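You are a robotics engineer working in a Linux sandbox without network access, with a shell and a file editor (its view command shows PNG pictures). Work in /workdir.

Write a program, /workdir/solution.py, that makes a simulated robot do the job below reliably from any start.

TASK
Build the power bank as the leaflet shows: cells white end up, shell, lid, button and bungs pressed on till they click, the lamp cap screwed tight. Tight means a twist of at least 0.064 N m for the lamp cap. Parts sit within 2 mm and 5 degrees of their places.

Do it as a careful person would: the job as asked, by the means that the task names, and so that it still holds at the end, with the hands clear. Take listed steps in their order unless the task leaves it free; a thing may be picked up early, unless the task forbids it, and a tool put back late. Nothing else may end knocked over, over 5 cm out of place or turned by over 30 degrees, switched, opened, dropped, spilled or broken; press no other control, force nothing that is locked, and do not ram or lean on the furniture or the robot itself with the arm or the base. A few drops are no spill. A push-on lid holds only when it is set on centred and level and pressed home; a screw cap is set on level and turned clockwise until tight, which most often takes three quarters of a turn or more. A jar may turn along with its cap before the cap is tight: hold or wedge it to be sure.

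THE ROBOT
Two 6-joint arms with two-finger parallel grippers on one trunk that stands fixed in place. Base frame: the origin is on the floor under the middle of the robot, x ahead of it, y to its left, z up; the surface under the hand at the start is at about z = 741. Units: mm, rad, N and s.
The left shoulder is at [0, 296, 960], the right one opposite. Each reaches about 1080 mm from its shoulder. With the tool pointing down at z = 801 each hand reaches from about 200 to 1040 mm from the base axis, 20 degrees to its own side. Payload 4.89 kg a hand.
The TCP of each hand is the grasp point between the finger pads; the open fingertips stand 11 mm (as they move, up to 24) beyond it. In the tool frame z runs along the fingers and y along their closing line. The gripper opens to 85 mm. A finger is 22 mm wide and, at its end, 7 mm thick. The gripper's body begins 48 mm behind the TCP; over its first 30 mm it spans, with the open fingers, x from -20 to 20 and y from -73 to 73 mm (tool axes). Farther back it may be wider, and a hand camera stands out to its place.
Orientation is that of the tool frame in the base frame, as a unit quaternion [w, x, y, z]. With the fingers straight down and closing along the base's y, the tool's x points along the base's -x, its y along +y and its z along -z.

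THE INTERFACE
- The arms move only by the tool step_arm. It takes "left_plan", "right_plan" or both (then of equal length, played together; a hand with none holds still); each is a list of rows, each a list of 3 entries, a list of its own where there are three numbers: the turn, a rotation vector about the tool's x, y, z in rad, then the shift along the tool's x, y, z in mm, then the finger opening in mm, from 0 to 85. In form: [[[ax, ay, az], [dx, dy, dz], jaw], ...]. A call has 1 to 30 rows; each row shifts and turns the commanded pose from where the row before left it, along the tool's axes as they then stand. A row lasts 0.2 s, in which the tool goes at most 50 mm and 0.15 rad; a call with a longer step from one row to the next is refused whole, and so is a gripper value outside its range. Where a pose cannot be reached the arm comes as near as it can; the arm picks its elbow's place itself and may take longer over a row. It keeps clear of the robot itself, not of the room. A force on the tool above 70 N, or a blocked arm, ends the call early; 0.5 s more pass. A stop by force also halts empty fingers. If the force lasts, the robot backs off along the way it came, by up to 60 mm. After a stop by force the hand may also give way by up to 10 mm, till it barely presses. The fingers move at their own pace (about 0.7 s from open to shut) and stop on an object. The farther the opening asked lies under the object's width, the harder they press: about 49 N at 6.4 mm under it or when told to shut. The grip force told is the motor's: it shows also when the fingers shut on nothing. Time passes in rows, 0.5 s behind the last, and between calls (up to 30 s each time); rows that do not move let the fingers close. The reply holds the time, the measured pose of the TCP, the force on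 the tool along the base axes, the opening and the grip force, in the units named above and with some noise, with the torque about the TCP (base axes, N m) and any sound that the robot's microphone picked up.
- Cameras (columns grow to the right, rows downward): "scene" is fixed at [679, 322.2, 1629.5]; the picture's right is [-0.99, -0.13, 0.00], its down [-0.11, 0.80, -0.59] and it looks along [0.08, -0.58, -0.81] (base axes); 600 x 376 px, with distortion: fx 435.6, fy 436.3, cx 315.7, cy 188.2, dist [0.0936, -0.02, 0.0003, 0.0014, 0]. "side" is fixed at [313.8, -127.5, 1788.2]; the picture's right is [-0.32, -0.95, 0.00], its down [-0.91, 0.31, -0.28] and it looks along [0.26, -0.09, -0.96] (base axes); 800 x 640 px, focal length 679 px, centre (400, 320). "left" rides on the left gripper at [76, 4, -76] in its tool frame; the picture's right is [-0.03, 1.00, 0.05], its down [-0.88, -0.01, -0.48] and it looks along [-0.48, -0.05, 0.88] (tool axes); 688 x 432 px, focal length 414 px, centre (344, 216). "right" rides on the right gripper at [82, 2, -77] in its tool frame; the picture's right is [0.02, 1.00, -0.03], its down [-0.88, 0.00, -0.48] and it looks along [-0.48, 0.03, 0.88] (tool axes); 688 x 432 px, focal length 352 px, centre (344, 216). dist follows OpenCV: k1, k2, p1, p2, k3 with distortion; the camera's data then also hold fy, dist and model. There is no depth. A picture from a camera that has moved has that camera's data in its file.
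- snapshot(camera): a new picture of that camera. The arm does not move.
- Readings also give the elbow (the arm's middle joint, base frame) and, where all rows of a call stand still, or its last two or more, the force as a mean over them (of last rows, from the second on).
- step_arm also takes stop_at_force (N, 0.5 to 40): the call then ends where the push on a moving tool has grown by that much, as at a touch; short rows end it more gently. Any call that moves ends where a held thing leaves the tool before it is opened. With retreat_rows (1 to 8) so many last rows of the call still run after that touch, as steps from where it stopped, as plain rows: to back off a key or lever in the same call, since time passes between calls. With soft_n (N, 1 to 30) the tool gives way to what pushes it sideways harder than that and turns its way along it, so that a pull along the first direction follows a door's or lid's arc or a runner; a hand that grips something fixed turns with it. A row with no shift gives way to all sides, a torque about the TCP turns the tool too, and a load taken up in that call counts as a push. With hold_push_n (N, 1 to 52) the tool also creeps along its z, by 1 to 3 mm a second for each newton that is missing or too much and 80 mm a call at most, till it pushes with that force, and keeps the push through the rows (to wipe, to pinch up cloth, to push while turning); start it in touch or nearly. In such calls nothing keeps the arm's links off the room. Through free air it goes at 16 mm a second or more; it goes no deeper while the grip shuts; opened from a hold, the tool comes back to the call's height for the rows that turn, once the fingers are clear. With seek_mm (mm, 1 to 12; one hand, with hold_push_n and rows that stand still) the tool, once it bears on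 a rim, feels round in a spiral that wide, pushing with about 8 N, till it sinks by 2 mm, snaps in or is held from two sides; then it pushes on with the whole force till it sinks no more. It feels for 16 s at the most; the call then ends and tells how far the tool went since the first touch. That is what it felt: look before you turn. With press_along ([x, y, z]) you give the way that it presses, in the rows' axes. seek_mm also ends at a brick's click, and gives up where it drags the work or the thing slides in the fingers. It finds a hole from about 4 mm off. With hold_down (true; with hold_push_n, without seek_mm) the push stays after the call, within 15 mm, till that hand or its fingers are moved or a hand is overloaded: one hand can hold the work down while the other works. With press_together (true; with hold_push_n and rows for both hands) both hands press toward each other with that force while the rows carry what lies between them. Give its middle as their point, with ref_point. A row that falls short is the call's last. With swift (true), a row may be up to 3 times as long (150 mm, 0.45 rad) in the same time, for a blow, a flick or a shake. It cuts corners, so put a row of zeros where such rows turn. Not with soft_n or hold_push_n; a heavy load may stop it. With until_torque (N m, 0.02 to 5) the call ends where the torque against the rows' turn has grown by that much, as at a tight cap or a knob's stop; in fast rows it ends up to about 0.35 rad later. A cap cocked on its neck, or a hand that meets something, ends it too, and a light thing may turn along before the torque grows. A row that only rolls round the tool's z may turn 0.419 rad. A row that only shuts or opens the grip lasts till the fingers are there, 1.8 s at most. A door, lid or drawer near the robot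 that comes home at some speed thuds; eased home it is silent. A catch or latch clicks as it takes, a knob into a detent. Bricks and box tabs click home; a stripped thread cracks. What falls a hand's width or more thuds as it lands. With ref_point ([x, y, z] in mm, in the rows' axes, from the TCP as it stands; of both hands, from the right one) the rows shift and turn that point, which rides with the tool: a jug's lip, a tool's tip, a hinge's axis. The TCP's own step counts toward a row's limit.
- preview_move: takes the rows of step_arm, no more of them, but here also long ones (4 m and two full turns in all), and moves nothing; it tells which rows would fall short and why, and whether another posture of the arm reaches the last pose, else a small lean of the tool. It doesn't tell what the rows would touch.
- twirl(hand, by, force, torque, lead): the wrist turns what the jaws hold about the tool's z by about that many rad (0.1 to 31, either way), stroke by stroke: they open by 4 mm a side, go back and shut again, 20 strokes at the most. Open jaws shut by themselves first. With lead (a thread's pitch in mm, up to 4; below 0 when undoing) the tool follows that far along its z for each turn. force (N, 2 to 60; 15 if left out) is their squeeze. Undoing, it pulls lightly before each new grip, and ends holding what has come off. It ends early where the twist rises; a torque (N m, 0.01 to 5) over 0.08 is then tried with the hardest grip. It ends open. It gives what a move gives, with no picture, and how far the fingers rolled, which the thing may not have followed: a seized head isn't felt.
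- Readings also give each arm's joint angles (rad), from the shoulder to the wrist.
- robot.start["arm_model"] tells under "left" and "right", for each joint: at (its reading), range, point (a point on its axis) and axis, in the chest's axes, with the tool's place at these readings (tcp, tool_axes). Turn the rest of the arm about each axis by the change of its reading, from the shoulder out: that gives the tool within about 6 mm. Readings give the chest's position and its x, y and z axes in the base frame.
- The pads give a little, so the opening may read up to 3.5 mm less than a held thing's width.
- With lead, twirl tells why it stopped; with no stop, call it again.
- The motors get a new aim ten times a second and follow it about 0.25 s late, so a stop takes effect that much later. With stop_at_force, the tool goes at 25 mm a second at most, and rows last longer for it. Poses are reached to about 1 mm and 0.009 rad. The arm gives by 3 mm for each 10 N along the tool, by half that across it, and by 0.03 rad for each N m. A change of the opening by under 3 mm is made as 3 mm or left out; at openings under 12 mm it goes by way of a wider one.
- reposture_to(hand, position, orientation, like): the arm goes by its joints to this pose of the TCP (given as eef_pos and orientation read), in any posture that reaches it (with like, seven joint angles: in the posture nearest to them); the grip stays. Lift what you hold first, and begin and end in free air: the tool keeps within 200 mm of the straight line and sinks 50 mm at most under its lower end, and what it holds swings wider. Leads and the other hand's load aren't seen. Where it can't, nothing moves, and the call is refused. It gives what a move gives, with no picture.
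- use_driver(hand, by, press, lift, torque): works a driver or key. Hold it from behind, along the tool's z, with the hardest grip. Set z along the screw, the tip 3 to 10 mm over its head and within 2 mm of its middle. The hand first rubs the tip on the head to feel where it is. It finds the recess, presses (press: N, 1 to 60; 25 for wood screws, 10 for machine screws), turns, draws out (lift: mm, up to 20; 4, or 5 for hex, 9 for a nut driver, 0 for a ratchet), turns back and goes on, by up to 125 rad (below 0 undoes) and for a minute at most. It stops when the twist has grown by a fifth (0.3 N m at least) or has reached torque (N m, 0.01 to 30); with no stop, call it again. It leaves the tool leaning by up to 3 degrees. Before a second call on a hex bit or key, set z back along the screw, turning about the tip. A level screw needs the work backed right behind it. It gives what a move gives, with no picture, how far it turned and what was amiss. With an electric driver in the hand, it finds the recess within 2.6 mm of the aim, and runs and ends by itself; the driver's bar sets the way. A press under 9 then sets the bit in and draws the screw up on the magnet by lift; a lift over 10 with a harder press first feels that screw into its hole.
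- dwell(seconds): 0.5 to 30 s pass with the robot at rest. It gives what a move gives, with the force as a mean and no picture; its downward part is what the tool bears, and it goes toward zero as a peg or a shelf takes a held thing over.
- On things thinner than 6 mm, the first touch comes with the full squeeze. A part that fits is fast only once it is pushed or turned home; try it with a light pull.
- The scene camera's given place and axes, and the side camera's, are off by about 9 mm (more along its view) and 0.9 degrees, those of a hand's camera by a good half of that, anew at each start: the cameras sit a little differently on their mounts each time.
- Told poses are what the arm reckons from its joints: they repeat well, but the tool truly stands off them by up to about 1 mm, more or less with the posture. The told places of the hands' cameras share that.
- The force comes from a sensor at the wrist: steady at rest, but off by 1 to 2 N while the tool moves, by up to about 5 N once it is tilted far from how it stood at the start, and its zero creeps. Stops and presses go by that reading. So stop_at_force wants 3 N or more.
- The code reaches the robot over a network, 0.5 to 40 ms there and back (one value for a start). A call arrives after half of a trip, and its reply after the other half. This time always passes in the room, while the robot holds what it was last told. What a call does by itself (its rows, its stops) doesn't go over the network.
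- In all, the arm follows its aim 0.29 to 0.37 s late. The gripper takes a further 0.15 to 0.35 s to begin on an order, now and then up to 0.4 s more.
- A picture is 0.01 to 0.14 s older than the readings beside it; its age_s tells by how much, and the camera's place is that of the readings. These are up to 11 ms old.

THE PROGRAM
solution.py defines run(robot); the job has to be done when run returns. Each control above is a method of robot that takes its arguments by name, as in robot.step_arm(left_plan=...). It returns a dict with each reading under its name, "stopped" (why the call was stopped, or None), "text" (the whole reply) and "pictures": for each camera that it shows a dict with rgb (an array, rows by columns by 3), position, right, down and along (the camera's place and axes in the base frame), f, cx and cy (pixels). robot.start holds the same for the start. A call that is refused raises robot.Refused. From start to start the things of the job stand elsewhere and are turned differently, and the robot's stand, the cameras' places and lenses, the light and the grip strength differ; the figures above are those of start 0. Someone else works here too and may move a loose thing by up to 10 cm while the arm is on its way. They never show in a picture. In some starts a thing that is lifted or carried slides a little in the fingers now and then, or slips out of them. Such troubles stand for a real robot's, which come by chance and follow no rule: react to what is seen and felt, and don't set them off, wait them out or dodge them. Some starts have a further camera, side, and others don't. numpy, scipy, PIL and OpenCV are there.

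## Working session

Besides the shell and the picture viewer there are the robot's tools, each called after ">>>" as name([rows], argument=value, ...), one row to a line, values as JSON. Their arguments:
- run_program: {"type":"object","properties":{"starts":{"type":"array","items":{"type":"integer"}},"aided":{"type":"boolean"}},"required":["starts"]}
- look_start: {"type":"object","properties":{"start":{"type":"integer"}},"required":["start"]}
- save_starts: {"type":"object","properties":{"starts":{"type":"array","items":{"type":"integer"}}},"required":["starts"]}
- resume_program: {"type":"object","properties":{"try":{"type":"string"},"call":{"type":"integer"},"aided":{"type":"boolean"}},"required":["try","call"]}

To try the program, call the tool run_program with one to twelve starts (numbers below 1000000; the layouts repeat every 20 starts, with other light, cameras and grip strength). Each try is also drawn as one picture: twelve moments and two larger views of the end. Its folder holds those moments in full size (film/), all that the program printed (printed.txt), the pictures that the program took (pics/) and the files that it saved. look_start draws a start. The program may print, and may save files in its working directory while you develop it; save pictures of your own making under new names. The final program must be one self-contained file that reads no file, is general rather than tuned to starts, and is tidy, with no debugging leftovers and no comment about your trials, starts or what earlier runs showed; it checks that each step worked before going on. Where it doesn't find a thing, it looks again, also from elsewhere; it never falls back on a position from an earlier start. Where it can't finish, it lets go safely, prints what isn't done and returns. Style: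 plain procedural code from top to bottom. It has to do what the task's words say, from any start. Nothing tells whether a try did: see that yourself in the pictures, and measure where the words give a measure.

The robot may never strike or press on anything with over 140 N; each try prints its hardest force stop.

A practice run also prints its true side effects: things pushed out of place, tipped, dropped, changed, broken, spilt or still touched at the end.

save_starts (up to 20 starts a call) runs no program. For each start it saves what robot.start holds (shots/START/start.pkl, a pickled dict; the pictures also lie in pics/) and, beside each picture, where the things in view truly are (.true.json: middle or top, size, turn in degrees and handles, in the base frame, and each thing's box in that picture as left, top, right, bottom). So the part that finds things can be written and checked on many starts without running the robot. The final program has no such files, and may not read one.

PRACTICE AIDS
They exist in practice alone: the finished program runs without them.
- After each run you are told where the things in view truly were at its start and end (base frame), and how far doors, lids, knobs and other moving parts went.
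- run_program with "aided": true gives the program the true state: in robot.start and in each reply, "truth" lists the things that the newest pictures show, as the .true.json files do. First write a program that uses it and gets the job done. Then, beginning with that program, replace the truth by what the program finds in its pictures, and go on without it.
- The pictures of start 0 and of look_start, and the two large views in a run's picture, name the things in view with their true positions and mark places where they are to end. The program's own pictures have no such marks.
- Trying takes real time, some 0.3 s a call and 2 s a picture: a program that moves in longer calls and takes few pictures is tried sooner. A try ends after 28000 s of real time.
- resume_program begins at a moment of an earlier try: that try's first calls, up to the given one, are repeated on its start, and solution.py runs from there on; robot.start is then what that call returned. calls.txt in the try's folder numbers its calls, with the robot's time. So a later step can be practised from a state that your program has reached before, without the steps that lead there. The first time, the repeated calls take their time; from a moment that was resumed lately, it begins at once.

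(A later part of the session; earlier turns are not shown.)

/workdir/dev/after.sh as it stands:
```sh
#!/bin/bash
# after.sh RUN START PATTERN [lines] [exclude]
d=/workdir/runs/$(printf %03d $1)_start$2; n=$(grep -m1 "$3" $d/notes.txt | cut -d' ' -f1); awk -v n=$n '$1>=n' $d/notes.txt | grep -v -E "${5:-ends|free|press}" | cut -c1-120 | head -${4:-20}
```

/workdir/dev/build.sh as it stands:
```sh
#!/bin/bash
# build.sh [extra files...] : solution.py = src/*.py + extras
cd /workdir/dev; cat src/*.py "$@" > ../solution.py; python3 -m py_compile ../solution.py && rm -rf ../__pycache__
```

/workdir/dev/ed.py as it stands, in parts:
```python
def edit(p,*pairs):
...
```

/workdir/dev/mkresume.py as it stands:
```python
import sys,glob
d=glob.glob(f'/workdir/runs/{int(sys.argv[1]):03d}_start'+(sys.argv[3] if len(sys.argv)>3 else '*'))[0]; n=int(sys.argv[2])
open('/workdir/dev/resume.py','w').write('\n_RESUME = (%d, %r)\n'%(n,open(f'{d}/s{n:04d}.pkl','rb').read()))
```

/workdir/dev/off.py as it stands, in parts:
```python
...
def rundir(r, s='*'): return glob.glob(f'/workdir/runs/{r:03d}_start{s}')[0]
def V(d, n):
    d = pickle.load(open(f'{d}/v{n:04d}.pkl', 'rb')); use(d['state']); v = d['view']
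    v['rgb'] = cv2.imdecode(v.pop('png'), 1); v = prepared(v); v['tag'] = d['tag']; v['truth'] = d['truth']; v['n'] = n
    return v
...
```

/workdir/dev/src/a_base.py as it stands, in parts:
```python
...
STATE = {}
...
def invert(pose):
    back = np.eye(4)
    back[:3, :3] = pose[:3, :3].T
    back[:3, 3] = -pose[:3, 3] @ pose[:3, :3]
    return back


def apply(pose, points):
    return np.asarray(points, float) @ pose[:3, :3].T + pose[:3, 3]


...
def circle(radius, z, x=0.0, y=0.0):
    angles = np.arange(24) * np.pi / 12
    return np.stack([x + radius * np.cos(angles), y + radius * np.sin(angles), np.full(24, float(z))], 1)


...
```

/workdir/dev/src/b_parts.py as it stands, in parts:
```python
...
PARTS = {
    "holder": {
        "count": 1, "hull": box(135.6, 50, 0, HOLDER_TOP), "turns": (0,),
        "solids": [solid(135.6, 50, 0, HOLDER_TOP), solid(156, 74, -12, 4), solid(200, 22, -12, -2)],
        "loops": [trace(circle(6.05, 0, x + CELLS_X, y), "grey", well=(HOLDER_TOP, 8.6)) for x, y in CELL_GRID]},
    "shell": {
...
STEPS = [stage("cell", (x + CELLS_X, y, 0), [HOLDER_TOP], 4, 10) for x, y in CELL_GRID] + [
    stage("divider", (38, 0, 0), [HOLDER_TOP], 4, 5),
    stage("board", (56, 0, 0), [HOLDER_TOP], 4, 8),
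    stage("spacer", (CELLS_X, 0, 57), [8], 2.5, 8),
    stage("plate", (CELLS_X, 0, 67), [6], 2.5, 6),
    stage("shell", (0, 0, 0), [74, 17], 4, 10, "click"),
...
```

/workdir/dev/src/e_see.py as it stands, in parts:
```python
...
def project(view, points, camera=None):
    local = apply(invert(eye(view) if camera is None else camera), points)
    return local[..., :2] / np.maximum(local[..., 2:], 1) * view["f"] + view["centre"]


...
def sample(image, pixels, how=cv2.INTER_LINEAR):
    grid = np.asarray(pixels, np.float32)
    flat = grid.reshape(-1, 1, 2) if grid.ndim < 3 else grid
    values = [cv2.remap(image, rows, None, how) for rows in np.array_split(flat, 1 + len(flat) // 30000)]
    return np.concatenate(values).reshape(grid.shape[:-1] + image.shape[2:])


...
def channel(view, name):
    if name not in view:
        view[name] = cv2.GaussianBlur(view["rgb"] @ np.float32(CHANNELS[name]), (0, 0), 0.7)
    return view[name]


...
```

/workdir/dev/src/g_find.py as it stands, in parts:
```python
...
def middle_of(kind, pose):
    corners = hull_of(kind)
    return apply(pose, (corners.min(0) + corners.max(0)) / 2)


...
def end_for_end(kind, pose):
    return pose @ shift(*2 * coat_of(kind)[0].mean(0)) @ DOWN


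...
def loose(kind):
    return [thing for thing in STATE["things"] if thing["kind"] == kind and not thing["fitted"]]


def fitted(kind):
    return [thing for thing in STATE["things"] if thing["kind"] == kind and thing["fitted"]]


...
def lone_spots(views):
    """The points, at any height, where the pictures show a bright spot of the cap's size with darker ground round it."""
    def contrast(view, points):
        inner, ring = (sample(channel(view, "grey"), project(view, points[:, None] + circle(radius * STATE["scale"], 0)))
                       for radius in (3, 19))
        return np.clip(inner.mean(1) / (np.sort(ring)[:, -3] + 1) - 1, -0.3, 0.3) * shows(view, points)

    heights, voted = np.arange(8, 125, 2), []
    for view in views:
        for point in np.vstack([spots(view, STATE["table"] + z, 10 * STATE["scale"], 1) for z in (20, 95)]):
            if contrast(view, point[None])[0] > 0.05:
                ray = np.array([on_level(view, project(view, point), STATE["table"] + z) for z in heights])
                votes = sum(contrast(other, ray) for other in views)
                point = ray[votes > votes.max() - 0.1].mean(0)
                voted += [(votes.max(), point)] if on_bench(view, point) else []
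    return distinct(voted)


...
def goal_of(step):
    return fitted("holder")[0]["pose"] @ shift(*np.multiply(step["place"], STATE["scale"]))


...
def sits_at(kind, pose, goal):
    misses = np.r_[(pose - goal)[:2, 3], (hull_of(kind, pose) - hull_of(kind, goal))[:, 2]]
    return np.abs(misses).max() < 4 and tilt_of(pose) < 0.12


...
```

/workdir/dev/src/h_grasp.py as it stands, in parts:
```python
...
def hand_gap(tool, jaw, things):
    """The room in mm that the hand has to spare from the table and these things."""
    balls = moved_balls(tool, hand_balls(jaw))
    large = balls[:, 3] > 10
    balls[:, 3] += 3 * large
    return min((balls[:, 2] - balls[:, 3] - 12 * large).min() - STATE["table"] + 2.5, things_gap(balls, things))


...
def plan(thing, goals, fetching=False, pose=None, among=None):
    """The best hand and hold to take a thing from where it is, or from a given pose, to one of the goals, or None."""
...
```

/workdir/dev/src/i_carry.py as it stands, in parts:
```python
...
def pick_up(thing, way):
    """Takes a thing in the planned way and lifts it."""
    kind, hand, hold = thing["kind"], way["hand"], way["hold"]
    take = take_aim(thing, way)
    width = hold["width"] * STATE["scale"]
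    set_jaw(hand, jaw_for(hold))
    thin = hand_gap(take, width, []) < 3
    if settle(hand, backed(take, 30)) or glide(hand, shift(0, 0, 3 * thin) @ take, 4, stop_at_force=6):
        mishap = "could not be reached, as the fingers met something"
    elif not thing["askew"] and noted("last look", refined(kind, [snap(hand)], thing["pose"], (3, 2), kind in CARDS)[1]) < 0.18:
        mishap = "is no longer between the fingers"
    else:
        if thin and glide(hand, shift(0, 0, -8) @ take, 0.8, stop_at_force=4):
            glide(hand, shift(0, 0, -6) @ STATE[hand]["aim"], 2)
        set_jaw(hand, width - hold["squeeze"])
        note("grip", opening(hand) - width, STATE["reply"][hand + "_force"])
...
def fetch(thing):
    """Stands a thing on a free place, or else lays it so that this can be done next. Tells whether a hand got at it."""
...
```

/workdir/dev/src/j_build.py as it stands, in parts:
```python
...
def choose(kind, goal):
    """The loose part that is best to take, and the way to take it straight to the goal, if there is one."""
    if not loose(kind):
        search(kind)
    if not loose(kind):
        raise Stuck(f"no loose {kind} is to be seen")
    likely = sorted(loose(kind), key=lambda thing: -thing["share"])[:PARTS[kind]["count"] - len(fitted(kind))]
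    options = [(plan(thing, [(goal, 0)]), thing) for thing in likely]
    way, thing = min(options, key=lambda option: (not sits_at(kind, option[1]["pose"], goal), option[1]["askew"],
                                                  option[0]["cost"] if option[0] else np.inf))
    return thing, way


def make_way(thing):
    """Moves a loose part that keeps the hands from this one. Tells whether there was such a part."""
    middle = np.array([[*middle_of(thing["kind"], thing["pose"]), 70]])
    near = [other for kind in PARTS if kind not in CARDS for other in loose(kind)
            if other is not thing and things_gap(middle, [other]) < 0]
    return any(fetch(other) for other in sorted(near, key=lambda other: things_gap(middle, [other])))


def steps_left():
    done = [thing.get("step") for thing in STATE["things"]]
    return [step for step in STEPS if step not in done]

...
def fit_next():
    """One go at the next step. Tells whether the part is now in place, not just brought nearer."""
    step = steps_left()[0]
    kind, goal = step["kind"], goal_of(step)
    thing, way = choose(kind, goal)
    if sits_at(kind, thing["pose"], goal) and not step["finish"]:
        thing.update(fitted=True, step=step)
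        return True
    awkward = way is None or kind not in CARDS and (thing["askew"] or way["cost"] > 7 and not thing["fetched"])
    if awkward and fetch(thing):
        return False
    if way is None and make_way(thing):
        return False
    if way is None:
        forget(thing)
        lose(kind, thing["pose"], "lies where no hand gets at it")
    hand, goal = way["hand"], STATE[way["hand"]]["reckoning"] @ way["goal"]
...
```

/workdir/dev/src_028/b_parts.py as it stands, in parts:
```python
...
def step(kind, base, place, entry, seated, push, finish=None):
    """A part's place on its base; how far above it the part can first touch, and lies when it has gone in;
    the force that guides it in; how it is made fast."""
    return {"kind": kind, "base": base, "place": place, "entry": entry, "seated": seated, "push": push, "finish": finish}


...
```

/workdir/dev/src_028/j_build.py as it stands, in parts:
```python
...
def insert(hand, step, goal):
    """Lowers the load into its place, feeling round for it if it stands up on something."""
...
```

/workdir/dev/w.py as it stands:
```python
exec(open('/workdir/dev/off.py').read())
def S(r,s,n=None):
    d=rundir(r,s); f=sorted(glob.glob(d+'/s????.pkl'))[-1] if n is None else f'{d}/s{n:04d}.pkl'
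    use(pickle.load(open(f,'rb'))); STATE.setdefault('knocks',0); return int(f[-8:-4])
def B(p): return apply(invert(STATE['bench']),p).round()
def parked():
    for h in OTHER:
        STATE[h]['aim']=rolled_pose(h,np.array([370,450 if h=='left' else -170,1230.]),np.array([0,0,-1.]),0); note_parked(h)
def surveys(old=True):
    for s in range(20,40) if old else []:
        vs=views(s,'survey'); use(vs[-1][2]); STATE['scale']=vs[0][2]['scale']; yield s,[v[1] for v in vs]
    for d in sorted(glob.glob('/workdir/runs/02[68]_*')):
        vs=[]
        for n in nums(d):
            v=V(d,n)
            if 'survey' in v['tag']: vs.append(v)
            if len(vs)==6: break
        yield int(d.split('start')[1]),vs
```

```bash
cd /workdir/dev; python3 final.py; ./after.sh 67 245 "DROP bung" 70 "press\|in hand" | cut -c1-210
```

```text
long 1277 121
long 1279 121
unused top: {'run'}
2062 lines
851 DROP bung 16 16
852 TROUBLE Trouble('the bung slipped out of the fingers') None None
859 sighting bung 0.81 [55.    4.28 87.  ]
868 examined bung 0.89 0.78 [ 53.5  -4.5 100.5] 88.72
868 examined bung 0.89 0.78 [ 53.4  -4.5 100.6] 88.86
868 examined bung 0.89 0.8 [ 53.4  -4.5 100.6] 88.74
868 examined bung 0.89 0.81 [ 53.4  -4.5 100.6] 88.71
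868 examined bung 0.85 0.8 [ 53.8  12.  100.9] 90.25
868 examined bung 0.84 0.41 [ 58.3   7.  101.6] 93.46
868 examined bung 0.84 0.38 [ 58.1   7.1 101.5] 92.2
868 examined bung 0.82 0.41 [ 54.    3.6 109.2] 174.37
868 examined bung 0.81 0.38 [52.2  2.7 93.5] 7.45
868 examined bung 0.41 0.0 [47.2  9.1 92.6] 121.26
870 free 48 [-0. -0. -0. -0.]
874 bung right -0.2 0 cost 2.56 share 1.0 [-0.7 -0.5  0.3  0.   0.  -1.3] z 1.03
880 last look 0.91
881 grip -0.4 [0.5, -0.8, 0.8]
884 in hand 0.56 0.89 [0. 0. 0. 0.] 
893 down 0 0 1.08 None
898 free 48 [0.17 0.17 0.18 0.18]
902 bung right 0 0 cost 0.92 share 1.0 [1.6 0.  0.9 0.  0.  0.2] z 0.87
913 last look 0.88
914 grip 0.12 [0.9, 0.1, -0.3]
917 in hand 0.83 0.83 [0. 0. 0. 0.] 
922 down 0 0 1.14 None
927 free 48 [0.07 0.09 0.1  0.11]
931 bung right 0 0 cost 0.52 share 0.96 [ 0.3  0.6  1.6  0.  -0.   0. ] z 1.6
935 last look 0.91
936 grip 0.12 [1.0, -0.4, 0.2]
939 in hand 0.83 0.83 [-0.  -0.   0.5  0. ] 
941 down 0 0 1.71 None
946 free 48 [0.13 0.13 0.14 0.14]
950 bung right 0 0 cost 0.55 share 1.0 [-0.3  0.2  1.5 -0.   0.  -0.4] z 1.46
961 last look 0.91
962 grip 0.12 [0.4, -0.3, -0.6]
965 in hand 0.75 0.75 [-0.  -0.   0.1 -0. ] 
973 down 0 0 1.55 None
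978 free 48 [0.13 0.13 0.14 0.16]
982 bung right 0 0 cost 0.56 share 1.0 [ 0.2  0.   1.5 -0.   0.  -0. ] z 1.47
993 last look 0.97
994 grip -0.18 [-0.1, 0.0, -0.2]
997 in hand 0.83 0.75 [-0.  -0.   0.2  0. ] 
1006 down 0 0 1.25 None
1011 free 48 [0.1  0.1  0.11 0.12]
1015 bung right 0 0 cost 0.53 share 1.0 [-0.3  0.2  1.1 -0.   0.  -1. ] z 1.13
1021 last look 0.91
1022 grip 0.12 [0.7, 0.0, -0.6]
1025 in hand 0.83 0.75 [ 0.  -0.   0.1  0. ] 
1034 down 0 0 1.21 None
1039 free 48 [0.15 0.16 0.17 0.18]
1043 bung right 0 0 cost 0.58 share 1.0 [-0.  -0.2  1.1  0.  -0.   0.4] z 1.06
1054 last look 0.91
1055 grip 0.12 [0.7, 0.1, 0.2]
1058 in hand 0.75 0.75 [-0.  -0.   0.3 -0. ] 
1067 down 0 0 1.45 None
1072 free 48 [0.07 0.07 0.09 0.09]
1076 bung right 0 0 cost 0.5 share 1.0 [-0.4 -0.5  1.1  0.   0.   0.4] z 1.09
1085 last look 0.91
1086 grip 0.12 [0.1, -0.6, -0.1]
1089 in hand 0.75 0.83 [-0.  -0.   0.3  0. ] 
1092 down 0 0 1.27 None
1097 free 48 [0.18 0.18 0.2  0.2 ]
1101 bung right 0 0 cost 0.61 share 1.0 [-0.5 -0.6  1.1  0.  -0.   0.6] z 1.14
1112 last look 0.94
1113 grip 0.12 [0.4, -0.1, 0.0]
1116 in hand 0.75 0.75 [-0.  -0.   0.5 -0. ] 
1125 down 0 0 1.43 None
1130 free 48 [0.03 0.04 0.05 0.06]
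1134 bung right 0 0 cost 0.46 share 1.0 [-0.3 -0.1  0.4  0.   0.   0.9] z 0.44
1145 last look 0.91
```

```bash
cd /workdir/dev; ./after.sh 67 242 "DROP divider" 50 "press" | cut -c1-200; ls ../runs/067_start242/s*.pkl | tr '\n' ' ' | sed 's#../runs/067_start242/##g'
```

```text
348 DROP divider 13 18
349 TROUBLE Trouble('the divider slipped out of the fingers') None None
355 SEEN divider 0.0 [ 0.  0.  0.  0.  4. -0.]
355 sighting divider 0.85 [117.59  99.32  10.  ]
363 examined divider 0.93 0.84 [142.4 121.    1.1] 89.39
363 examined divider 0.43 0.84 [142.4 121.    1.2] 89.42
365 free 48 [0.25 0.27 0.32 0.35]
369 divider right 0.3 0 cost 6.19 share 1.0 [ 0.5 -0.3 -0.2  0.1 -0.1  2.8] z 1.35
376 grip -0.11 [-2.4, 1.5, 13.4]
379 in hand 0.71 0.98 [0.1 0.6 4.3 2.7] 
388 down 0 0 -2.39 None
397 SEEN divider 0.0 [ 0.  0.  0. -0. -4. -0.]
397 sighting divider 0.89 [ -47.58 -240.01   10.  ]
406 examined divider 0.94 0.85 [ -33.3 -213.8    0.9] 89.28
406 examined divider 0.44 0.86 [ -33.3 -213.8    0.9] 89.25
408 free 48 [0.25 0.28 0.32 0.35]
412 divider right 0.3 0 cost 6.2 share 1.0 [ 0.3 -0.  -0.3  0.1 -0.   2.8] z 1.19
425 grip -0.11 [-1.4, -0.2, 19.0]
428 in hand 0.71 0.98 [0.2 0.5 4.2 2.6] 
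431 down 0 0 -2.77 None
440 SEEN divider 0.0 [ 0.  0.  0. -0. -4. -0.]
440 sighting divider 0.89 [ -47.61 -239.48   10.  ]
449 examined divider 0.94 0.81 [ -33.3 -213.2    0.7] 89.03
449 examined divider 0.44 0.82 [ -33.3 -213.2    0.7] 88.99
451 free 48 [0.25 0.27 0.33 0.34]
455 divider right 0.3 0 cost 6.2 share 1.0 [ 0.   0.2 -0.2 -0.  -0.1  2.7] z 0.85
468 grip -0.11 [-1.9, -0.2, 16.3]
471 in hand 0.69 0.96 [0.2 0.5 4.  2.4] 
480 down 0 0 -2.23 None
489 SEEN divider 0.0 [ 0.  0.  0. -0. -4. -0.]
489 sighting divider 0.89 [ -47.93 -239.33   10.  ]
498 examined divider 0.94 0.81 [ -33.5 -213.2    1. ] 89.49
498 examined divider 0.44 0.81 [ -33.5 -213.2    1. ] 89.46
500 free 48 [0.25 0.28 0.32 0.35]
504 divider right 0.3 0 cost 6.2 share 1.0 [-0.   0.1 -0.1  0.  -0.3  2.8] z 0.89
511 grip -0.11 [-1.4, -0.9, 19.0]
514 in hand 0.69 1.0 [0.1 0.6 4.6 3.2] 
517 down 0 0 -3.18 None
526 SEEN divider 0.0 [ 0.  0.  0. -0. -4. -0.]
526 sighting divider 0.88 [ -47.65 -237.61   10.  ]
535 examined divider 0.94 0.79 [ -33.2 -211.5    1. ] 89.53
535 examined divider 0.44 0.8 [ -33.2 -211.5    1. ] 89.47
537 free 48 [0.25 0.28 0.32 0.36]
541 divider right 0.3 0 cost 6.2 share 1.0 [-0.1  0.  -0.2  0.   0.2  2.6] z 0.79
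548 grip -0.11 [-1.6, -0.4, 16.4]
551 in hand 0.71 0.99 [0.2 0.5 4.3 2.7] 
560 down 0 0 -2.31 None
569 SEEN divider 0.0 [ 0.  0.  0. -0. -4. -0.]
569 sighting divider 0.88 [ -47.93 -239.44   10.  ]
578 examined divider 0.94 0.84 [ -33.4 -213.4    0.8] 89.42
s0041.pkl s0070.pkl s0091.pkl s0118.pkl s0145.pkl s0174.pkl s0208.pkl s0236.pkl s0250.pkl s0289.pkl s0331.pkl s0349.pkl s0391.pkl s0434.pkl s0483.pkl s0520.pkl s0563.pkl s0608.pkl s0657.pkl s0706.pkl s0749.pkl s0788.pkl s0830.pkl s0870.pkl s0911.pkl s0954.pkl 
```

```bash
cd /workdir/dev; ./after.sh 67 245 "^1145 " 40 "press\|in hand" | cut -c1-200; grep -n "bung" ../runs/067_start245/notes.txt | head -20 | cut -c1-200; ls ../runs/067_start245/s*.pkl | tail -22 | tr '\n' ' ' | sed 's#../runs/067_start245/##g'
```

```text
1145 last look 0.91
1146 grip 0.12 [0.4, -0.4, 0.2]
1149 in hand 0.75 0.83 [ 0.  0.  0. -0.] 
1154 down 0 0 0.69 None
1159 free 48 [0.2  0.21 0.22 0.23]
1163 bung right 0 0 cost 0.63 share 1.0 [ 0.   0.3  1.3  0.  -0.   0.2] z 1.3
1174 last look 0.88
1175 grip 0.12 [0.0, -0.4, 0.2]
1178 in hand 0.83 0.83 [ 0.   0.   0.1 -0. ] 
1183 down 0 0 1.18 None
1188 free 48 [0.01 0.02 0.03 0.03]
1192 bung right 0 0 cost 0.44 share 1.0 [-0.5 -0.2  0.9  0.   0.  -0. ] z 0.93
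1203 last look 0.91
1204 grip 0.12 [0.5, -1.0, -0.1]
1207 in hand 0.67 0.75 [ 0.  0.  0. -0.] 
1216 down 0 0 0.78 None
1221 free 48 [0.17 0.17 0.18 0.18]
1225 bung right 0 0 cost 0.58 share 1.0 [-0.4  0.5  1.3 -0.   0.  -0. ] z 1.33
1236 last look 0.0
1238 TROUBLE Trouble('the bung is no longer between the fingers') None None
1245 sighting bung 0.92 [ -38.37 -250.7     8.04]
1253 examined bung 0.93 0.95 [ -39.7 -250.4    1.1] 4.39
1253 examined bung 0.93 0.95 [ -39.  -250.7    1. ] 3.32
1253 examined bung 0.9 0.92 [ -39.1 -250.4   17.6] 178.72
1253 examined bung 0.89 0.94 [ -37.7 -250.    17.5] 170.86
1253 examined bung 0.89 0.9 [ -37.4 -250.2   17.5] 168.7
1253 examined bung 0.85 0.59 [ -31.2 -247.7   10.2] 95.49
1253 examined bung 0.85 0.59 [ -31.2 -247.7   10.2] 95.49
1253 examined bung 0.75 0.38 [ -32.3 -245.6    8.8] 90.59
1253 examined bung 0.75 0.38 [ -32.3 -245.6    8.8] 90.6
1253 examined bung 0.46 0.91 [ -38.9 -250.2    1. ] 1.07
1253 sighting bung 0.9 [ -38.14 -250.11    9.  ]
1253 sighting bung 0.54 [90.48 76.05  8.23]
1255 free 48 [-0. -0. -0. -0.]
1259 bung right 0 0 cost 1.63 share 1.0 [-0.   0.3  0.9  0.   0.  -2.1] z 0.9
1270 last look 0.91
1271 grip 0.12 [0.8, -0.8, -0.1]
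1274 in hand 0.75 0.75 [0. 0. 0. 0.] 
1279 down 0 0 0.53 None
203:818 bung right 0 0 cost 1.96 share 0.0 [0. 0. 0. 0. 0. 0.] z 0.29
204:818 TROUBLE Trouble('the bung is not where it was seen') None None
205:825 sighting bung 0.94 [ -34.32 -168.98    8.17]
206:834 examined bung 0.93 0.95 [ -34.3 -168.8    1.1] 4.8
207:834 examined bung 0.93 0.93 [ -34.2 -168.7    1.2] 4.22
208:834 examined bung 0.9 0.94 [ -34.  -168.5   17.7] 178.72
209:834 examined bung 0.9 0.93 [ -34.2 -168.3   17.7] 178.23
210:834 examined bung 0.9 0.94 [ -33.9 -168.    17.8] 178.3
211:834 examined bung 0.85 0.55 [ -25.6 -167.7    9.3] 87.86
212:834 examined bung 0.85 0.55 [ -25.6 -167.7    9.3] 87.86
213:834 examined bung 0.76 0.4 [ -41.9 -170.7    8.6] 90.18
214:834 examined bung 0.76 0.4 [ -41.9 -170.7    8.6] 90.18
215:834 examined bung 0.47 0.92 [ -33.8 -168.3    1.1] 0.92
216:834 sighting bung 0.92 [ -33.54 -168.52    8.  ]
217:834 sighting bung 0.61 [-138.98  221.42   58.  ]
218:838 bung right 0 0 cost 1.85 share 1.0 [0.2 0.4 0.5 0.  0.  0.9] z 0.47
221:851 DROP bung 16 16
222:852 TROUBLE Trouble('the bung slipped out of the fingers') None None
223:859 sighting bung 0.81 [55.    4.28 87.  ]
224:868 examined bung 0.89 0.78 [ 53.5  -4.5 100.5] 88.72
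s0571.pkl s0676.pkl s0701.pkl s0729.pkl s0742.pkl s0782.pkl s0814.pkl s0819.pkl s0853.pkl s0896.pkl s0925.pkl s0944.pkl s0976.pkl s1009.pkl s1037.pkl s1070.pkl s1095.pkl s1128.pkl s1157.pkl s1186.pkl s1219.pkl s1239.pkl 
```

```bash
cd /workdir/dev; cat > g20.py <<'E'
exec(open('/workdir/dev/w.py').read())
d=rundir(67,242)
v=V(d,408); parked()
look_at=lambda *a,**k: v; take_turn=lambda h: None
t=loose('divider')[0]
print('now',B(t['pose'][:3,3]),B(apply(t['pose'],[0,0,62])), 'base',B(STATE['right']['base']))
goal=goal_of(STEPS[8])
for p in (t['pose'],end_for_end('divider',t['pose'])):
    w=plan(t,[(goal,0)],False,p); print(w and (w['hand'],w['cost'],w['hold']['tilt']))
def pick_up(t,w): print('pick',w['hand'],w['cost'],w['hold']['tilt'],B(w['goal'][:3,3]),B(apply(w['goal'],[0,0,62])))
set_down=lambda *a:None
import time; t0=time.time(); fetch(t); print(time.time()-t0)
E
python3 g20.py
```

```text
now [ -33. -214.    1.] [ -65. -267.    1.] base [ 202. -724.  221.]
None
('right', np.float64(11.392491911526507), 1.0)
  free 48 [0.25 0.28 0.32 0.35]
pick right 6.2014474306809095 0.3 [ -63. -264.    1.] [ -32. -211.    1.]
2.8011281490325928
```

```bash
cd /workdir/dev; ./after.sh 67 247 "DROP divider" 90 "press\|SEEN\|sighting" | cut -c1-170
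```

```text
302 DROP divider 25 31
303 TROUBLE Trouble('the divider slipped out of the fingers') None None
309 SEEN divider 0.0 [ 0.   0.   0.   0.  -0.3 -0. ]
309 sighting divider 0.9 [-26.56  60.96  10.  ]
318 examined divider 0.95 0.8 [-7.2 81.5  2.3] 86.65
318 examined divider 0.45 0.8 [-7.1 81.5  2.3] 86.54
320 free 48 [0.25 0.26 0.34 0.35]
324 divider right 0.3 3 cost 10.51 share 0.99 [-1.7 -0.  -0.1  0.   3.7  5.7] z 2.26
334 grip -2.93 [0.9, 0.7, -0.3]
336 TROUBLE Trouble('the divider was not gripped as it should be') None None
343 SEEN divider 0.0 [ 0.   0.   0.   0.  -0.3 -0. ]
343 sighting divider 0.9 [-28.59  62.75  10.  ]
352 examined divider 0.95 0.79 [-8.3 82.5  2. ] 86.27
352 examined divider 0.45 0.8 [-8.3 82.6  2. ] 86.18
354 free 48 [0.25 0.26 0.34 0.35]
358 divider right -0.3 0 cost 14.42 share 1.0 [ 1.   0.   0.1  0.2 -2.2  4.3] z 2.89
369 grip -2.93 [0.6, 0.6, -0.7]
371 TROUBLE Trouble('the divider was not gripped as it should be') None None
378 SEEN divider 0.0 [ 0.   0.   0.   0.  -0.6 -0. ]
378 sighting divider 0.89 [-29.27  63.34  10.  ]
387 examined divider 0.95 0.82 [-9.2 83.3  2.2] 86.49
387 examined divider 0.45 0.82 [-9.2 83.3  2.2] 86.44
389 free 48 [0.25 0.26 0.33 0.35]
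393 divider right 0.75 3 cost 25.34 share 1.0 [ 1.3 -0.1  0.3  0.  -2.4  4.4] z 2.66
402 grip -2.93 [1.7, 1.4, -0.6]
404 TROUBLE Trouble('the divider was not gripped as it should be') None None
411 SEEN divider 0.0 [ 0.   0.   0.   0.  -0.3 -0. ]
411 sighting divider 0.89 [-30.38  64.02  10.  ]
420 examined divider 0.95 0.8 [-11.1  84.8   1.7] 86.09
420 examined divider 0.44 0.81 [-11.1  84.8   1.7] 86.05
422 free 48 [0.26 0.26 0.34 0.34]
426 divider right -0.3 3 cost 29.93 share 1.0 [ 0.5  0.  -0.   0.1 -2.1  4.3] z 3.12
437 grip -2.93 [0.0, 0.7, -0.5]
439 TROUBLE Trouble('the divider was not gripped as it should be') None None
446 SEEN divider 0.0 [ 0.   0.   0.   0.  -0.3 -0. ]
446 sighting divider 0.88 [-31.75  65.15  10.  ]
456 examined divider 0.95 0.85 [-13.1  86.5   1.7] 86.21
456 examined divider 0.44 0.84 [-13.1  86.6   1.7] 86.17
458 free 48 [0.25 0.25 0.34 0.35]
462 divider right 0.75 3 cost 32.32 share 1.0 [ 1.9  0.1 -0.1  0.2 -4.   1.9] z 1.72
473 grip -2.52 [-0.3, -1.9, -0.5]
475 TROUBLE Trouble('the divider was not gripped as it should be') None None
482 SEEN divider 0.0 [ 0.   0.   0.   0.  -1.1  0. ]
482 sighting divider 0.89 [-31.4   65.85  10.  ]
491 examined divider 0.95 0.83 [-12.4  87.2   1.9] 86.22
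491 examined divider 0.45 0.82 [-12.3  87.2   1.8] 86.13
493 free 48 [0.26 0.26 0.34 0.35]
497 divider right 0.3 -3 cost 37.41 share 0.98 [ 2.1 -0.1  0.2  0.  -4.1  4.7] z 1.71
502 grip 0.07 [0.3, 0.9, -0.6]
505 in hand 0.89 0.91 [-0.  -0.1  0.   6. ] 
511 down 0 0 -2.85 None
520 SEEN divider 0.0 [ 0.   0.   0.   0.  -0.6 -0. ]
520 sighting divider 0.84 [ -90.36 -249.08   10.  ]
529 examined divider 0.94 0.84 [-106.3 -224.4    1.5] 91.21
529 examined divider 0.42 0.84 [-106.4 -224.4    1.4] 91.14
531 free 48 [0.25 0.26 0.34 0.34]
536 divider left -0.45 3 cost 9.77 share 1.0 [ 0.7 -0.1  1.6  0.   0.9 -0.6] z 0.13
542 grip -0.33 [2.2, -0.1, 2.1]
544 TROUBLE Trouble('the divider slipped out of the fingers') stopped in row 15 (left hand): the held thing left the too
553 SEEN divider 0.0 [ 0.  0.  0. -0.  4. -0.]
553 sighting divider 0.86 [-133.51 -264.14   10.  ]
562 examined divider 0.94 0.91 [-162.5 -275.2    0.9] 90.13
562 examined divider 0.43 0.91 [-162.6 -275.3    1. ] 90.22
566 divider right -0.57 0 cost 9.96 share 1.0 [-0.6 -0.2 -0.2 -0.   1.4 -1.1] z 0.26
577 grip -0.33 [1.3, 1.8, -0.2]
579 TROUBLE Trouble('the divider slipped out of the fingers') stopped in row 7 (right hand): the held thing left the too
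586 SEEN divider 0.0 [ 0.  0.  0. -0.  4. -0.]
586 sighting divider 0.89 [-119.65 -217.48   10.  ]
595 examined divider 0.96 0.83 [-144.8 -200.2    0.7] 90.28
595 examined divider 0.44 0.84 [-145.1 -200.4    1.7] 90.69
597 free 48 [0.23 0.24 0.33 0.34]
603 divider left -0.45 0 cost 9.36 share 1.0 [-1.   0.7  1.4 -0.1 -0.7 -0.8] z -0.22
609 grip -0.73 [2.5, 0.8, 1.9]
610 TROUBLE Trouble('the divider slipped out of the fingers') stopped in row 3 (left hand): the held thing left the tool
620 SEEN divider 0.0 [ 0.   0.   0.  -0.   2.6 -0. ]
620 sighting divider 0.87 [-123.22 -222.15   10.  ]
629 examined divider 0.95 0.85 [-146.2 -203.1    1. ] 90.63
629 examined divider 0.43 0.85 [-146.2 -203.1    1. ] 90.63
631 free 48 [0.23 0.24 0.32 0.34]
637 divider left -0.45 0 cost 9.39 share 1.0 [-1.   0.7  1.2 -0.3 -0.8 -0.2] z -0.21
647 grip -0.33 [2.7, 0.4, 2.3]
649 TROUBLE Trouble('the divider slipped out of the fingers') stopped in row 7 (left hand): the held thing left the tool
658 SEEN divider 0.0 [ 0.   0.   0.  -0.   3.7 -0. ]
658 sighting divider 0.87 [-133.95 -231.25   10.  ]
668 examined divider 0.95 0.85 [-160.3 -216.7    1.4] 91.36
668 examined divider 0.44 0.85 [-160.3 -216.7    1.4] 91.38
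670 free 48 [0.23 0.24 0.32 0.33]
676 divider left -0.45 0 cost 9.32 share 1.0 [ 1.3 -0.5  1.5  0.2  0.7 -0.8] z -0.44
686 grip -0.33 [3.2, 0.8, 2.0]
689 in hand 0.99 1.0 [-0.   0.4  1.6 -0.1] 
```

```bash
cd /workdir/dev; cat > /tmp/e1.py <<'E'
import sys; sys.path.insert(0,'/workdir/dev')
from ed import edit
edit('i_carry.py', '''    thin = hand_gap(take, width, []) < 3
''','''    thin = hand_gap(take, width, []) < (7 if kind == "divider" else 3)
''')
edit('j_build.py', '''                                                  option[0]["cost"] if option[0] else np.inf))
    return thing, way
''','''                                                  option[0]["cost"] if option[0] else np.inf))
    if way is None and kind == "divider" and thing["askew"]:        # either of its ends may go into the slot
        turned = end_for_end(kind, thing["pose"])
        way = plan(thing, [(goal, 0)], pose=turned)
        thing["pose"] = turned if way else thing["pose"]
    return thing, way


def lies_on_work(thing):
    """Whether a loose part has come down on the holder or on what is built on it, and not in a place of its own."""
    kind, pose = thing["kind"], thing["pose"]
    x, y, _ = apply(invert(fitted("holder")[0]["pose"]), middle_of(kind, pose)) / STATE["scale"]
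    placed = any(sits_at(kind, pose, goal_of(step)) for step in STEPS if step["kind"] == kind)
    return abs(x) < 78 and abs(y) < 37 and not placed
''', '''    awkward = way is None or''','''    if any(fetch(other) for name in PARTS for other in loose(name) if other is not thing and lies_on_work(other)):
        return False
    awkward = way is None or''')
edit('g_find.py','''    """The points, at any height, where the pictures show a bright spot of the cap's size with darker ground round it."""
    def contrast(view, points):
        inner, ring = (sample(channel(view, "grey"), project(view, points[:, None] + circle(radius * STATE["scale"], 0)))
                       for radius in (3, 19))
''','''    """The points, at any height, where the pictures show a bright spot of the cap's size on darker ground."""
    def contrast(view, points):
        circles = np.array([circle(3, 0), circle(19, 0)]) * STATE["scale"]
        inner, ring = (sample(channel(view, "grey"), project(view, points[:, None] + one)) for one in circles)
''')
E
python3 /tmp/e1.py; python3 final.py
python3 mkresume.py 67 391 242; echo "_STEPS = 1" >> resume.py; ./build.sh hook.py resume.py; ls ../runs/067_start247/s*.pkl | tr '\n' ' ' | sed 's#../runs/067_start247/##g'
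```

```text
unused top: {'run'}
2076 lines
s0053.pkl s0084.pkl s0117.pkl s0137.pkl s0165.pkl s0199.pkl s0233.pkl s0256.pkl s0285.pkl s0303.pkl s0337.pkl s0372.pkl s0405.pkl s0440.pkl s0476.pkl s0514.pkl s0545.pkl s0580.pkl s0611.pkl s0650.pkl s0697.pkl s0735.pkl s0772.pkl s0814.pkl 
```

>>> resume_program(try="067_start242", call=391, aided=true)

```text
start 242: the program ran to its end; ended at 813 s after 42 calls; force stops 0; side effects: none; picture: runs/068_start242/film.png
truly, at the start (base frame, mm): purple cell middle [574.0, 100.0, 772.0], turned 142.0 degrees; purple cell middle [678.0, 183.0, 776.0], turned 118.0 degrees; purple cell middle [648.0, 135.0, 776.0], turned -17.0 degrees; purple cell middle [687.0, 146.0, 776.0], turned -154.0 degrees; purple cell middle [658.0, 97.0, 776.0], turned -135.0 degrees; purple cell middle [697.0, 108.0, 776.0], turned 89.0 degrees; purple cell middle [619.0, -92.0, 772.0], turned 101.0 degrees; purple cell middle [675.0, -190.0, 772.0], turned -136.0 degrees; fibre divider middle [787.0, 94.0, 774.0], turned -88.0 degrees; charging board middle [788.0, 51.0, 779.0], turned -88.0 degrees; cell spacer middle [576.0, -326.0, 748.0], turned -63.0 degrees; contact plate middle [868.0, -96.0, 754.0], turned -93.0 degrees; case shell middle [949.0, -378.0, 767.0], turned -8.0 degrees; case lid middle [530.0, -3.0, 748.0], turned -12.0 degrees; lamp cap middle [579.0, -109.0, 747.0], turned -122.0 degrees; button cap middle [679.0, -471.0, 745.0], turned 65.0 degrees
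truly, at the end (base frame, mm): purple cell middle [744.0, -45.0, 783.0], turned 122.0 degrees; purple cell middle [748.0, -70.0, 783.0], turned 41.0 degrees; purple cell middle [727.0, -98.0, 783.0], turned 23.0 degrees; purple cell middle [731.0, -121.0, 783.0], turned -114.0 degrees; purple cell middle [751.0, -94.0, 783.0], turned 160.0 degrees; purple cell middle [756.0, -118.0, 783.0], turned 69.0 degrees; purple cell middle [718.0, -49.0, 783.0], turned 110.0 degrees; purple cell middle [722.0, -73.0, 783.0], turned -52.0 degrees; fibre divider middle [746.0, -137.0, 782.0], turned 99.0 degrees; charging board middle [788.0, 51.0, 779.0], turned -88.0 degrees; cell spacer middle [576.0, -326.0, 748.0], turned -63.0 degrees; contact plate middle [868.0, -96.0, 754.0], turned -93.0 degrees; case shell middle [949.0, -378.0, 767.0], turned -8.0 degrees; case lid middle [530.0, -3.0, 748.0], turned -12.0 degrees; lamp cap middle [566.0, -130.0, 747.0], turned -119.0 degrees; button cap middle [679.0, -471.0, 745.0], turned 65.0 degrees
left: 9
```

```bash
cd /workdir/dev; python3 mkresume.py 67 303 247; echo "_STEPS = 1" >> resume.py; ./build.sh hook.py resume.py
```

```text
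(no output)
```

>>> resume_program(try="067_start247", call=303, aided=true)

```text
start 247: the program ran to its end; ended at 2623 s after 1184 calls; force stops 1, the hardest at 70 N; side effects: none; picture: runs/069_start247/film.png
truly, at the start (base frame, mm): purple cell middle [646.0, -33.0, 769.0], turned -105.0 degrees; purple cell middle [632.0, -104.0, 773.0], turned 138.0 degrees; purple cell middle [587.0, -132.0, 773.0], turned -158.0 degrees; purple cell middle [624.0, -141.0, 773.0], turned 52.0 degrees; purple cell middle [579.0, -168.0, 773.0], turned -146.0 degrees; purple cell middle [617.0, -177.0, 773.0], turned 5.0 degrees; purple cell middle [571.0, -205.0, 773.0], turned 114.0 degrees; purple cell middle [519.0, -297.0, 769.0], turned 156.0 degrees; fibre divider middle [708.0, -198.0, 772.0], turned -100.0 degrees; charging board middle [701.0, -238.0, 777.0], turned -100.0 degrees; cell spacer middle [436.0, -190.0, 747.0], turned -80.0 degrees; contact plate middle [714.0, -420.0, 754.0], turned -99.0 degrees; case shell middle [610.0, -655.0, 776.0], turned -97.0 degrees; case lid middle [381.0, -343.0, 747.0], turned -153.0 degrees; lamp cap middle [613.0, -526.0, 746.0], turned -144.0 degrees; button cap middle [696.0, -421.0, 744.0], turned -121.0 degrees
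truly, at the end (base frame, mm): purple cell middle [618.0, -334.0, 781.0], turned -127.0 degrees; purple cell middle [614.0, -356.0, 781.0], turned 71.0 degrees; purple cell middle [590.0, -354.0, 781.0], turned 89.0 degrees; purple cell middle [587.0, -376.0, 781.0], turned -61.0 degrees; purple cell middle [584.0, -399.0, 781.0], turned 101.0 degrees; purple cell middle [612.0, -379.0, 781.0], turned -63.0 degrees; purple cell middle [608.0, -403.0, 781.0], turned 47.0 degrees; purple cell middle [593.0, -330.0, 781.0], turned 148.0 degrees; fibre divider middle [594.0, -417.0, 779.0], turned 82.0 degrees; charging board middle [701.0, -238.0, 777.0], turned -100.0 degrees; cell spacer middle [436.0, -190.0, 747.0], turned -80.0 degrees; contact plate middle [718.0, -425.0, 754.0], turned -93.0 degrees; case shell middle [610.0, -655.0, 776.0], turned -97.0 degrees; case lid middle [382.0, -343.0, 747.0], turned -153.0 degrees; lamp cap middle [613.0, -526.0, 746.0], turned -144.0 degrees; button cap middle [699.0, -424.0, 744.0], turned -121.0 degrees
the divider does not go in
the divider does not go in
the divider does not go in
the divider does not go in
the divider does not go in
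the divider was not gripped as it should be
the divider does not go in
the divider does not go in
the divider slipped out of the fingers
the divider slipped out of the fingers
left: 9
```

```bash
cd /workdir/dev; grep -v "SEEN\|sighting" ../runs/069_start247/notes.txt | cut -c1-150 | awk '/ down /{d=d" "$5; next} {if(d!=""){print "   down:"d; d=""}; print}' | head -110; grep -n "force" ../runs/069_start247/log.txt | grep -v stop_at_force | cut -c1-300 | head
```

```text
318 examined divider 0.94 0.82 [-7.  81.7  2. ] 86.27
318 examined divider 0.45 0.81 [-7.  81.7  2. ] 86.26
322 divider right -0.57 3 cost 10.17 share 0.98 [-1.3  0.3 -0.5  0.3  2.2 -4.2] z 5.2
329 grip 0.07 [-2.8, 0.0, 17.7]
333 in hand 0.59 0.59 [-1.6  0.3  2.9 -4.3] 
   down: 7.63
339 in hand 0.62 0.63 [ 0.2 -0.  -0.2  0.1] 
   down: 8.35 8.68 8.39 7.78 8.57
372 in hand 0.86 0.86 [ 0.2 -0.1 -0.7  0. ] 
   down: 7.32 7.85 9.25 7.5 8.99 8.13 8.93 8.98 8.99
422 TROUBLE Trouble('the divider does not go in') stopped in row 8 (right hand): the force on the tool changed by as much as was asked; the commanded 
426 in hand 1.0 1.0 [ 1.1 -0.2 -0.3 -1.3] 
   down: 2.15
451 examined divider 0.95 0.82 [-6.4 81.2  2.2] 86.42
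451 examined divider 0.45 0.81 [-6.3 81.2  2.1] 86.41
455 divider right -0.57 3 cost 10.07 share 0.98 [ 1.5 -0.2 -0.  -0.2 -2.1 -4.5] z 5.4
462 grip 0.07 [-1.9, 0.1, 17.5]
466 in hand 0.57 0.6 [-1.4  0.2  2.9 -4.5] 
   down: 8.37
475 in hand 0.62 0.61 [-0.1  0.  -0.1  0.1] 
   down: 8.41 7.49 7.7 7.63 8.46
500 in hand 0.64 0.62 [ 0.   0.  -0.   0.2] 
   down: 7.46 8.37 8.68 7.49 8.57 8.24 8.46 8.13 8.51
557 TROUBLE Trouble('the divider does not go in') stopped in row 9 (right hand): the force on the tool changed by as much as was asked; the commanded 
561 in hand 1.0 1.0 [ 1.6 -0.2 -0.9  1.1] 
   down: 2.18
586 examined divider 0.95 0.88 [-4.5 82.3  2.1] 86.47
586 examined divider 0.45 0.87 [-4.5 82.3  2.1] 86.5
590 divider right -0.57 3 cost 10.25 share 0.96 [ 1.5 -0.   0.1 -0.1 -2.1 -4.3] z 5.36
597 grip 0.07 [-2.7, -0.3, 17.9]
601 in hand 0.64 0.65 [-1.6  0.1  3.  -4.4] 
   down: 7.79
607 in hand 0.66 0.65 [ 0.   0.1 -0.3  0.4] 
   down: 8.09 7.77 7.87 8.76 8.63
637 in hand 0.69 0.69 [ 0.   0.1 -0.   0.2] 
   down: 7.94 8.09 8.88 7.96 8.99 8.55 8.79 8.58 8.78
688 TROUBLE Trouble('the divider does not go in') stopped in row 9 (right hand): the force on the tool changed by as much as was asked; the commanded 
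692 in hand 1.0 1.0 [ 1.1 -0.1 -0.7  0.3] 
   down: 1.81
719 examined divider 0.95 0.83 [-1.8 83.   2.2] 86.5
719 examined divider 0.45 0.83 [-1.8 83.   2.2] 86.52
723 divider right -0.57 3 cost 10.32 share 0.95 [ 1.4  0.  -0.1 -0.1 -2.  -4.3] z 5.35
729 grip 0.07 [-1.4, 2.0, 17.5]
733 in hand 0.62 0.62 [-1.6  0.3  2.8 -4.1] 
   down: 7.84
745 in hand 0.67 0.64 [ 0.2 -0.  -0.2  0.2] 
   down: 7.71 7.76 8.01 8.41 8.41
771 in hand 0.67 0.64 [ 0.1 -0.  -0.1  0. ] 
   down: 7.68 8.43 8.63 8.21 8.39 8.44 8.51 8.38 8.29
819 TROUBLE Trouble('the divider does not go in') stopped in row 9 (right hand): the force on the tool changed by as much as was asked; the commanded 
823 in hand 1.0 1.0 [ 1.7 -0.2 -0.8  0.9] 
   down: 1.8
844 examined divider 0.95 0.85 [ 0.4 82.9  2.3] 86.55
844 examined divider 0.45 0.85 [ 0.4 82.9  2.3] 86.62
848 divider right -0.57 3 cost 10.28 share 0.95 [ 1.1 -0.2  0.1 -0.2 -2.  -4.4] z 5.15
859 grip 0.07 [-2.6, -0.4, 17.7]
863 in hand 0.62 0.61 [-1.8  0.2  3.1 -4.2] 
   down: 7.91
869 in hand 0.66 0.66 [ 0.2 -0.  -0.1 -0.1] 
   down: 7.61 7.47 8.12 8.27 8.05
899 in hand 0.64 0.63 [ 0.1 -0.   0.  -0.1] 
   down: 8.06 8.39 8.01 8.34 8.2 8.31 8.34 8.18 8.34
951 TROUBLE Trouble('the divider does not go in') stopped in row 9 (right hand): the force on the tool changed by as much as was asked; the commanded 
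955 in hand 1.0 1.0 [ 1.8 -0.2 -1.1  1. ] 
   down: 2.36
982 examined divider 0.95 0.88 [ 2.9 83.3  2.3] 86.91
982 examined divider 0.45 0.86 [ 2.9 83.3  2.2] 86.86
986 divider right -0.57 3 cost 10.52 share 0.94 [-1.8  0.1  0.3  0.   1.9 -4.7] z 5.6
996 grip -2.53 [1.2, 1.6, -0.7]
998 TROUBLE Trouble('the divider was not gripped as it should be') None None
1014 examined divider 0.95 0.84 [ 1.8 84.1  2.2] 86.61
1014 examined divider 0.45 0.84 [ 1.8 84.1  2.2] 86.67
1018 divider right -0.57 3 cost 25.61 share 0.93 [ 1.5 -0.1  0.2 -0.1 -1.9 -4.3] z 5.4
1031 grip 0.07 [-1.0, 2.0, 17.3]
1035 in hand 0.61 0.59 [-1.7  0.2  3.  -4. ] 
   down: 7.76
1047 in hand 0.61 0.62 [ 0.  -0.   0.2 -0.2] 
   down: 7.71 7.67 7.54 8.27 8.18
1083 in hand 0.64 0.63 [ 0.1 -0.  -0.   0.1] 
   down: 8.16 8.37 8.26 7.66 8.23 8.12 8.23 8.22 8.23
1135 TROUBLE Trouble('the divider does not go in') stopped in row 9 (right hand): the force on the tool changed by as much as was asked; the commanded
1139 in hand 1.0 1.0 [ 1.7 -0.3 -1.   0.4] 
   down: 2.41
1166 examined divider 0.95 0.82 [ 3.5 85.3  1.8] 86.49
1166 examined divider 0.45 0.82 [ 3.5 85.3  1.8] 86.61
1170 divider right -0.57 3 cost 28.1 share 0.92 [ 1.4 -0.1 -0.3 -0.2 -2.1 -4.3] z 4.96
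1183 grip 0.07 [-1.2, 2.0, 17.3]
1187 in hand 0.62 0.61 [-1.6  0.3  3.1 -3.8] 
   down: 7.63
1195 in hand 0.63 0.63 [ 0.1 -0.1 -0.1  0.1] 
   down: 7.54 7.69 7.49 7.94 8.05
1222 in hand 0.66 0.66 [ 0.1 -0.1  0.  -0. ] 
   down: 7.22 7.62 8.14 7.31 8.14 8.03 8.02 8.02 8.18
1282 TROUBLE Trouble('the divider does not go in') stopped in row 9 (right hand): the force on the tool changed by as much as was asked; the commanded
1286 in hand 0.93 0.97 [ 0.  -0.2 -0.1 -0.5] 
   down: 1.54
1308 examined divider 0.92 0.79 [ 6.1 87.9  0.8] 90.13
1308 examined divider 0.44 0.81 [ 6.1 88.   0.8] 90.09
1310 free 48 [0.25 0.26 0.34 0.35]
1314 divider right 0.5 3 cost 22.61 share 1.0 [-0.7 -0.1 -0.  -0.2  1.3 -2. ] z 0.13
1322 grip -0.32 [-2.1, -1.7, 19.0]
1323 TROUBLE Trouble('the divider slipped out of the fingers') stopped in row 7 (right hand): the held thing left the tool; the commanded pose is now 
1339 examined divider 0.92 0.81 [-5.9 92.8  0.5] 89.54
1339 examined divider 0.43 0.81 [-5.9 92.8  0.5] 89.54
1341 free 48 [0.25 0.26 0.35 0.35]
1345 divider right 0.3 0 cost 13.26 share 1.0 [-0.   0.3  0.3 -0.1 -0.1  2.3] z 0.79
1355 grip -0.33 [-1.7, 0.5, 16.0]
1359 in hand 0.82 0.84 [-0.1  0.4  0.   3.3] 
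   down: -2.15
1385 examined divider 0.95 0.86 [-129.6 -258.6    0.9] 90.45
987:1430 step_ r  2498.2 [420.8, -253.9, 767.2] F [0.8, -1.5, 2.9] M [-0.08, 0.12, 0.02] o 39.2 15.5 stops so far: 1, the hardest at 70 N | stopped in row 1 (right hand): the force on the tool passed its limit at 70 N (the readings are from after the stop); the commanded pose is now the measured one
```

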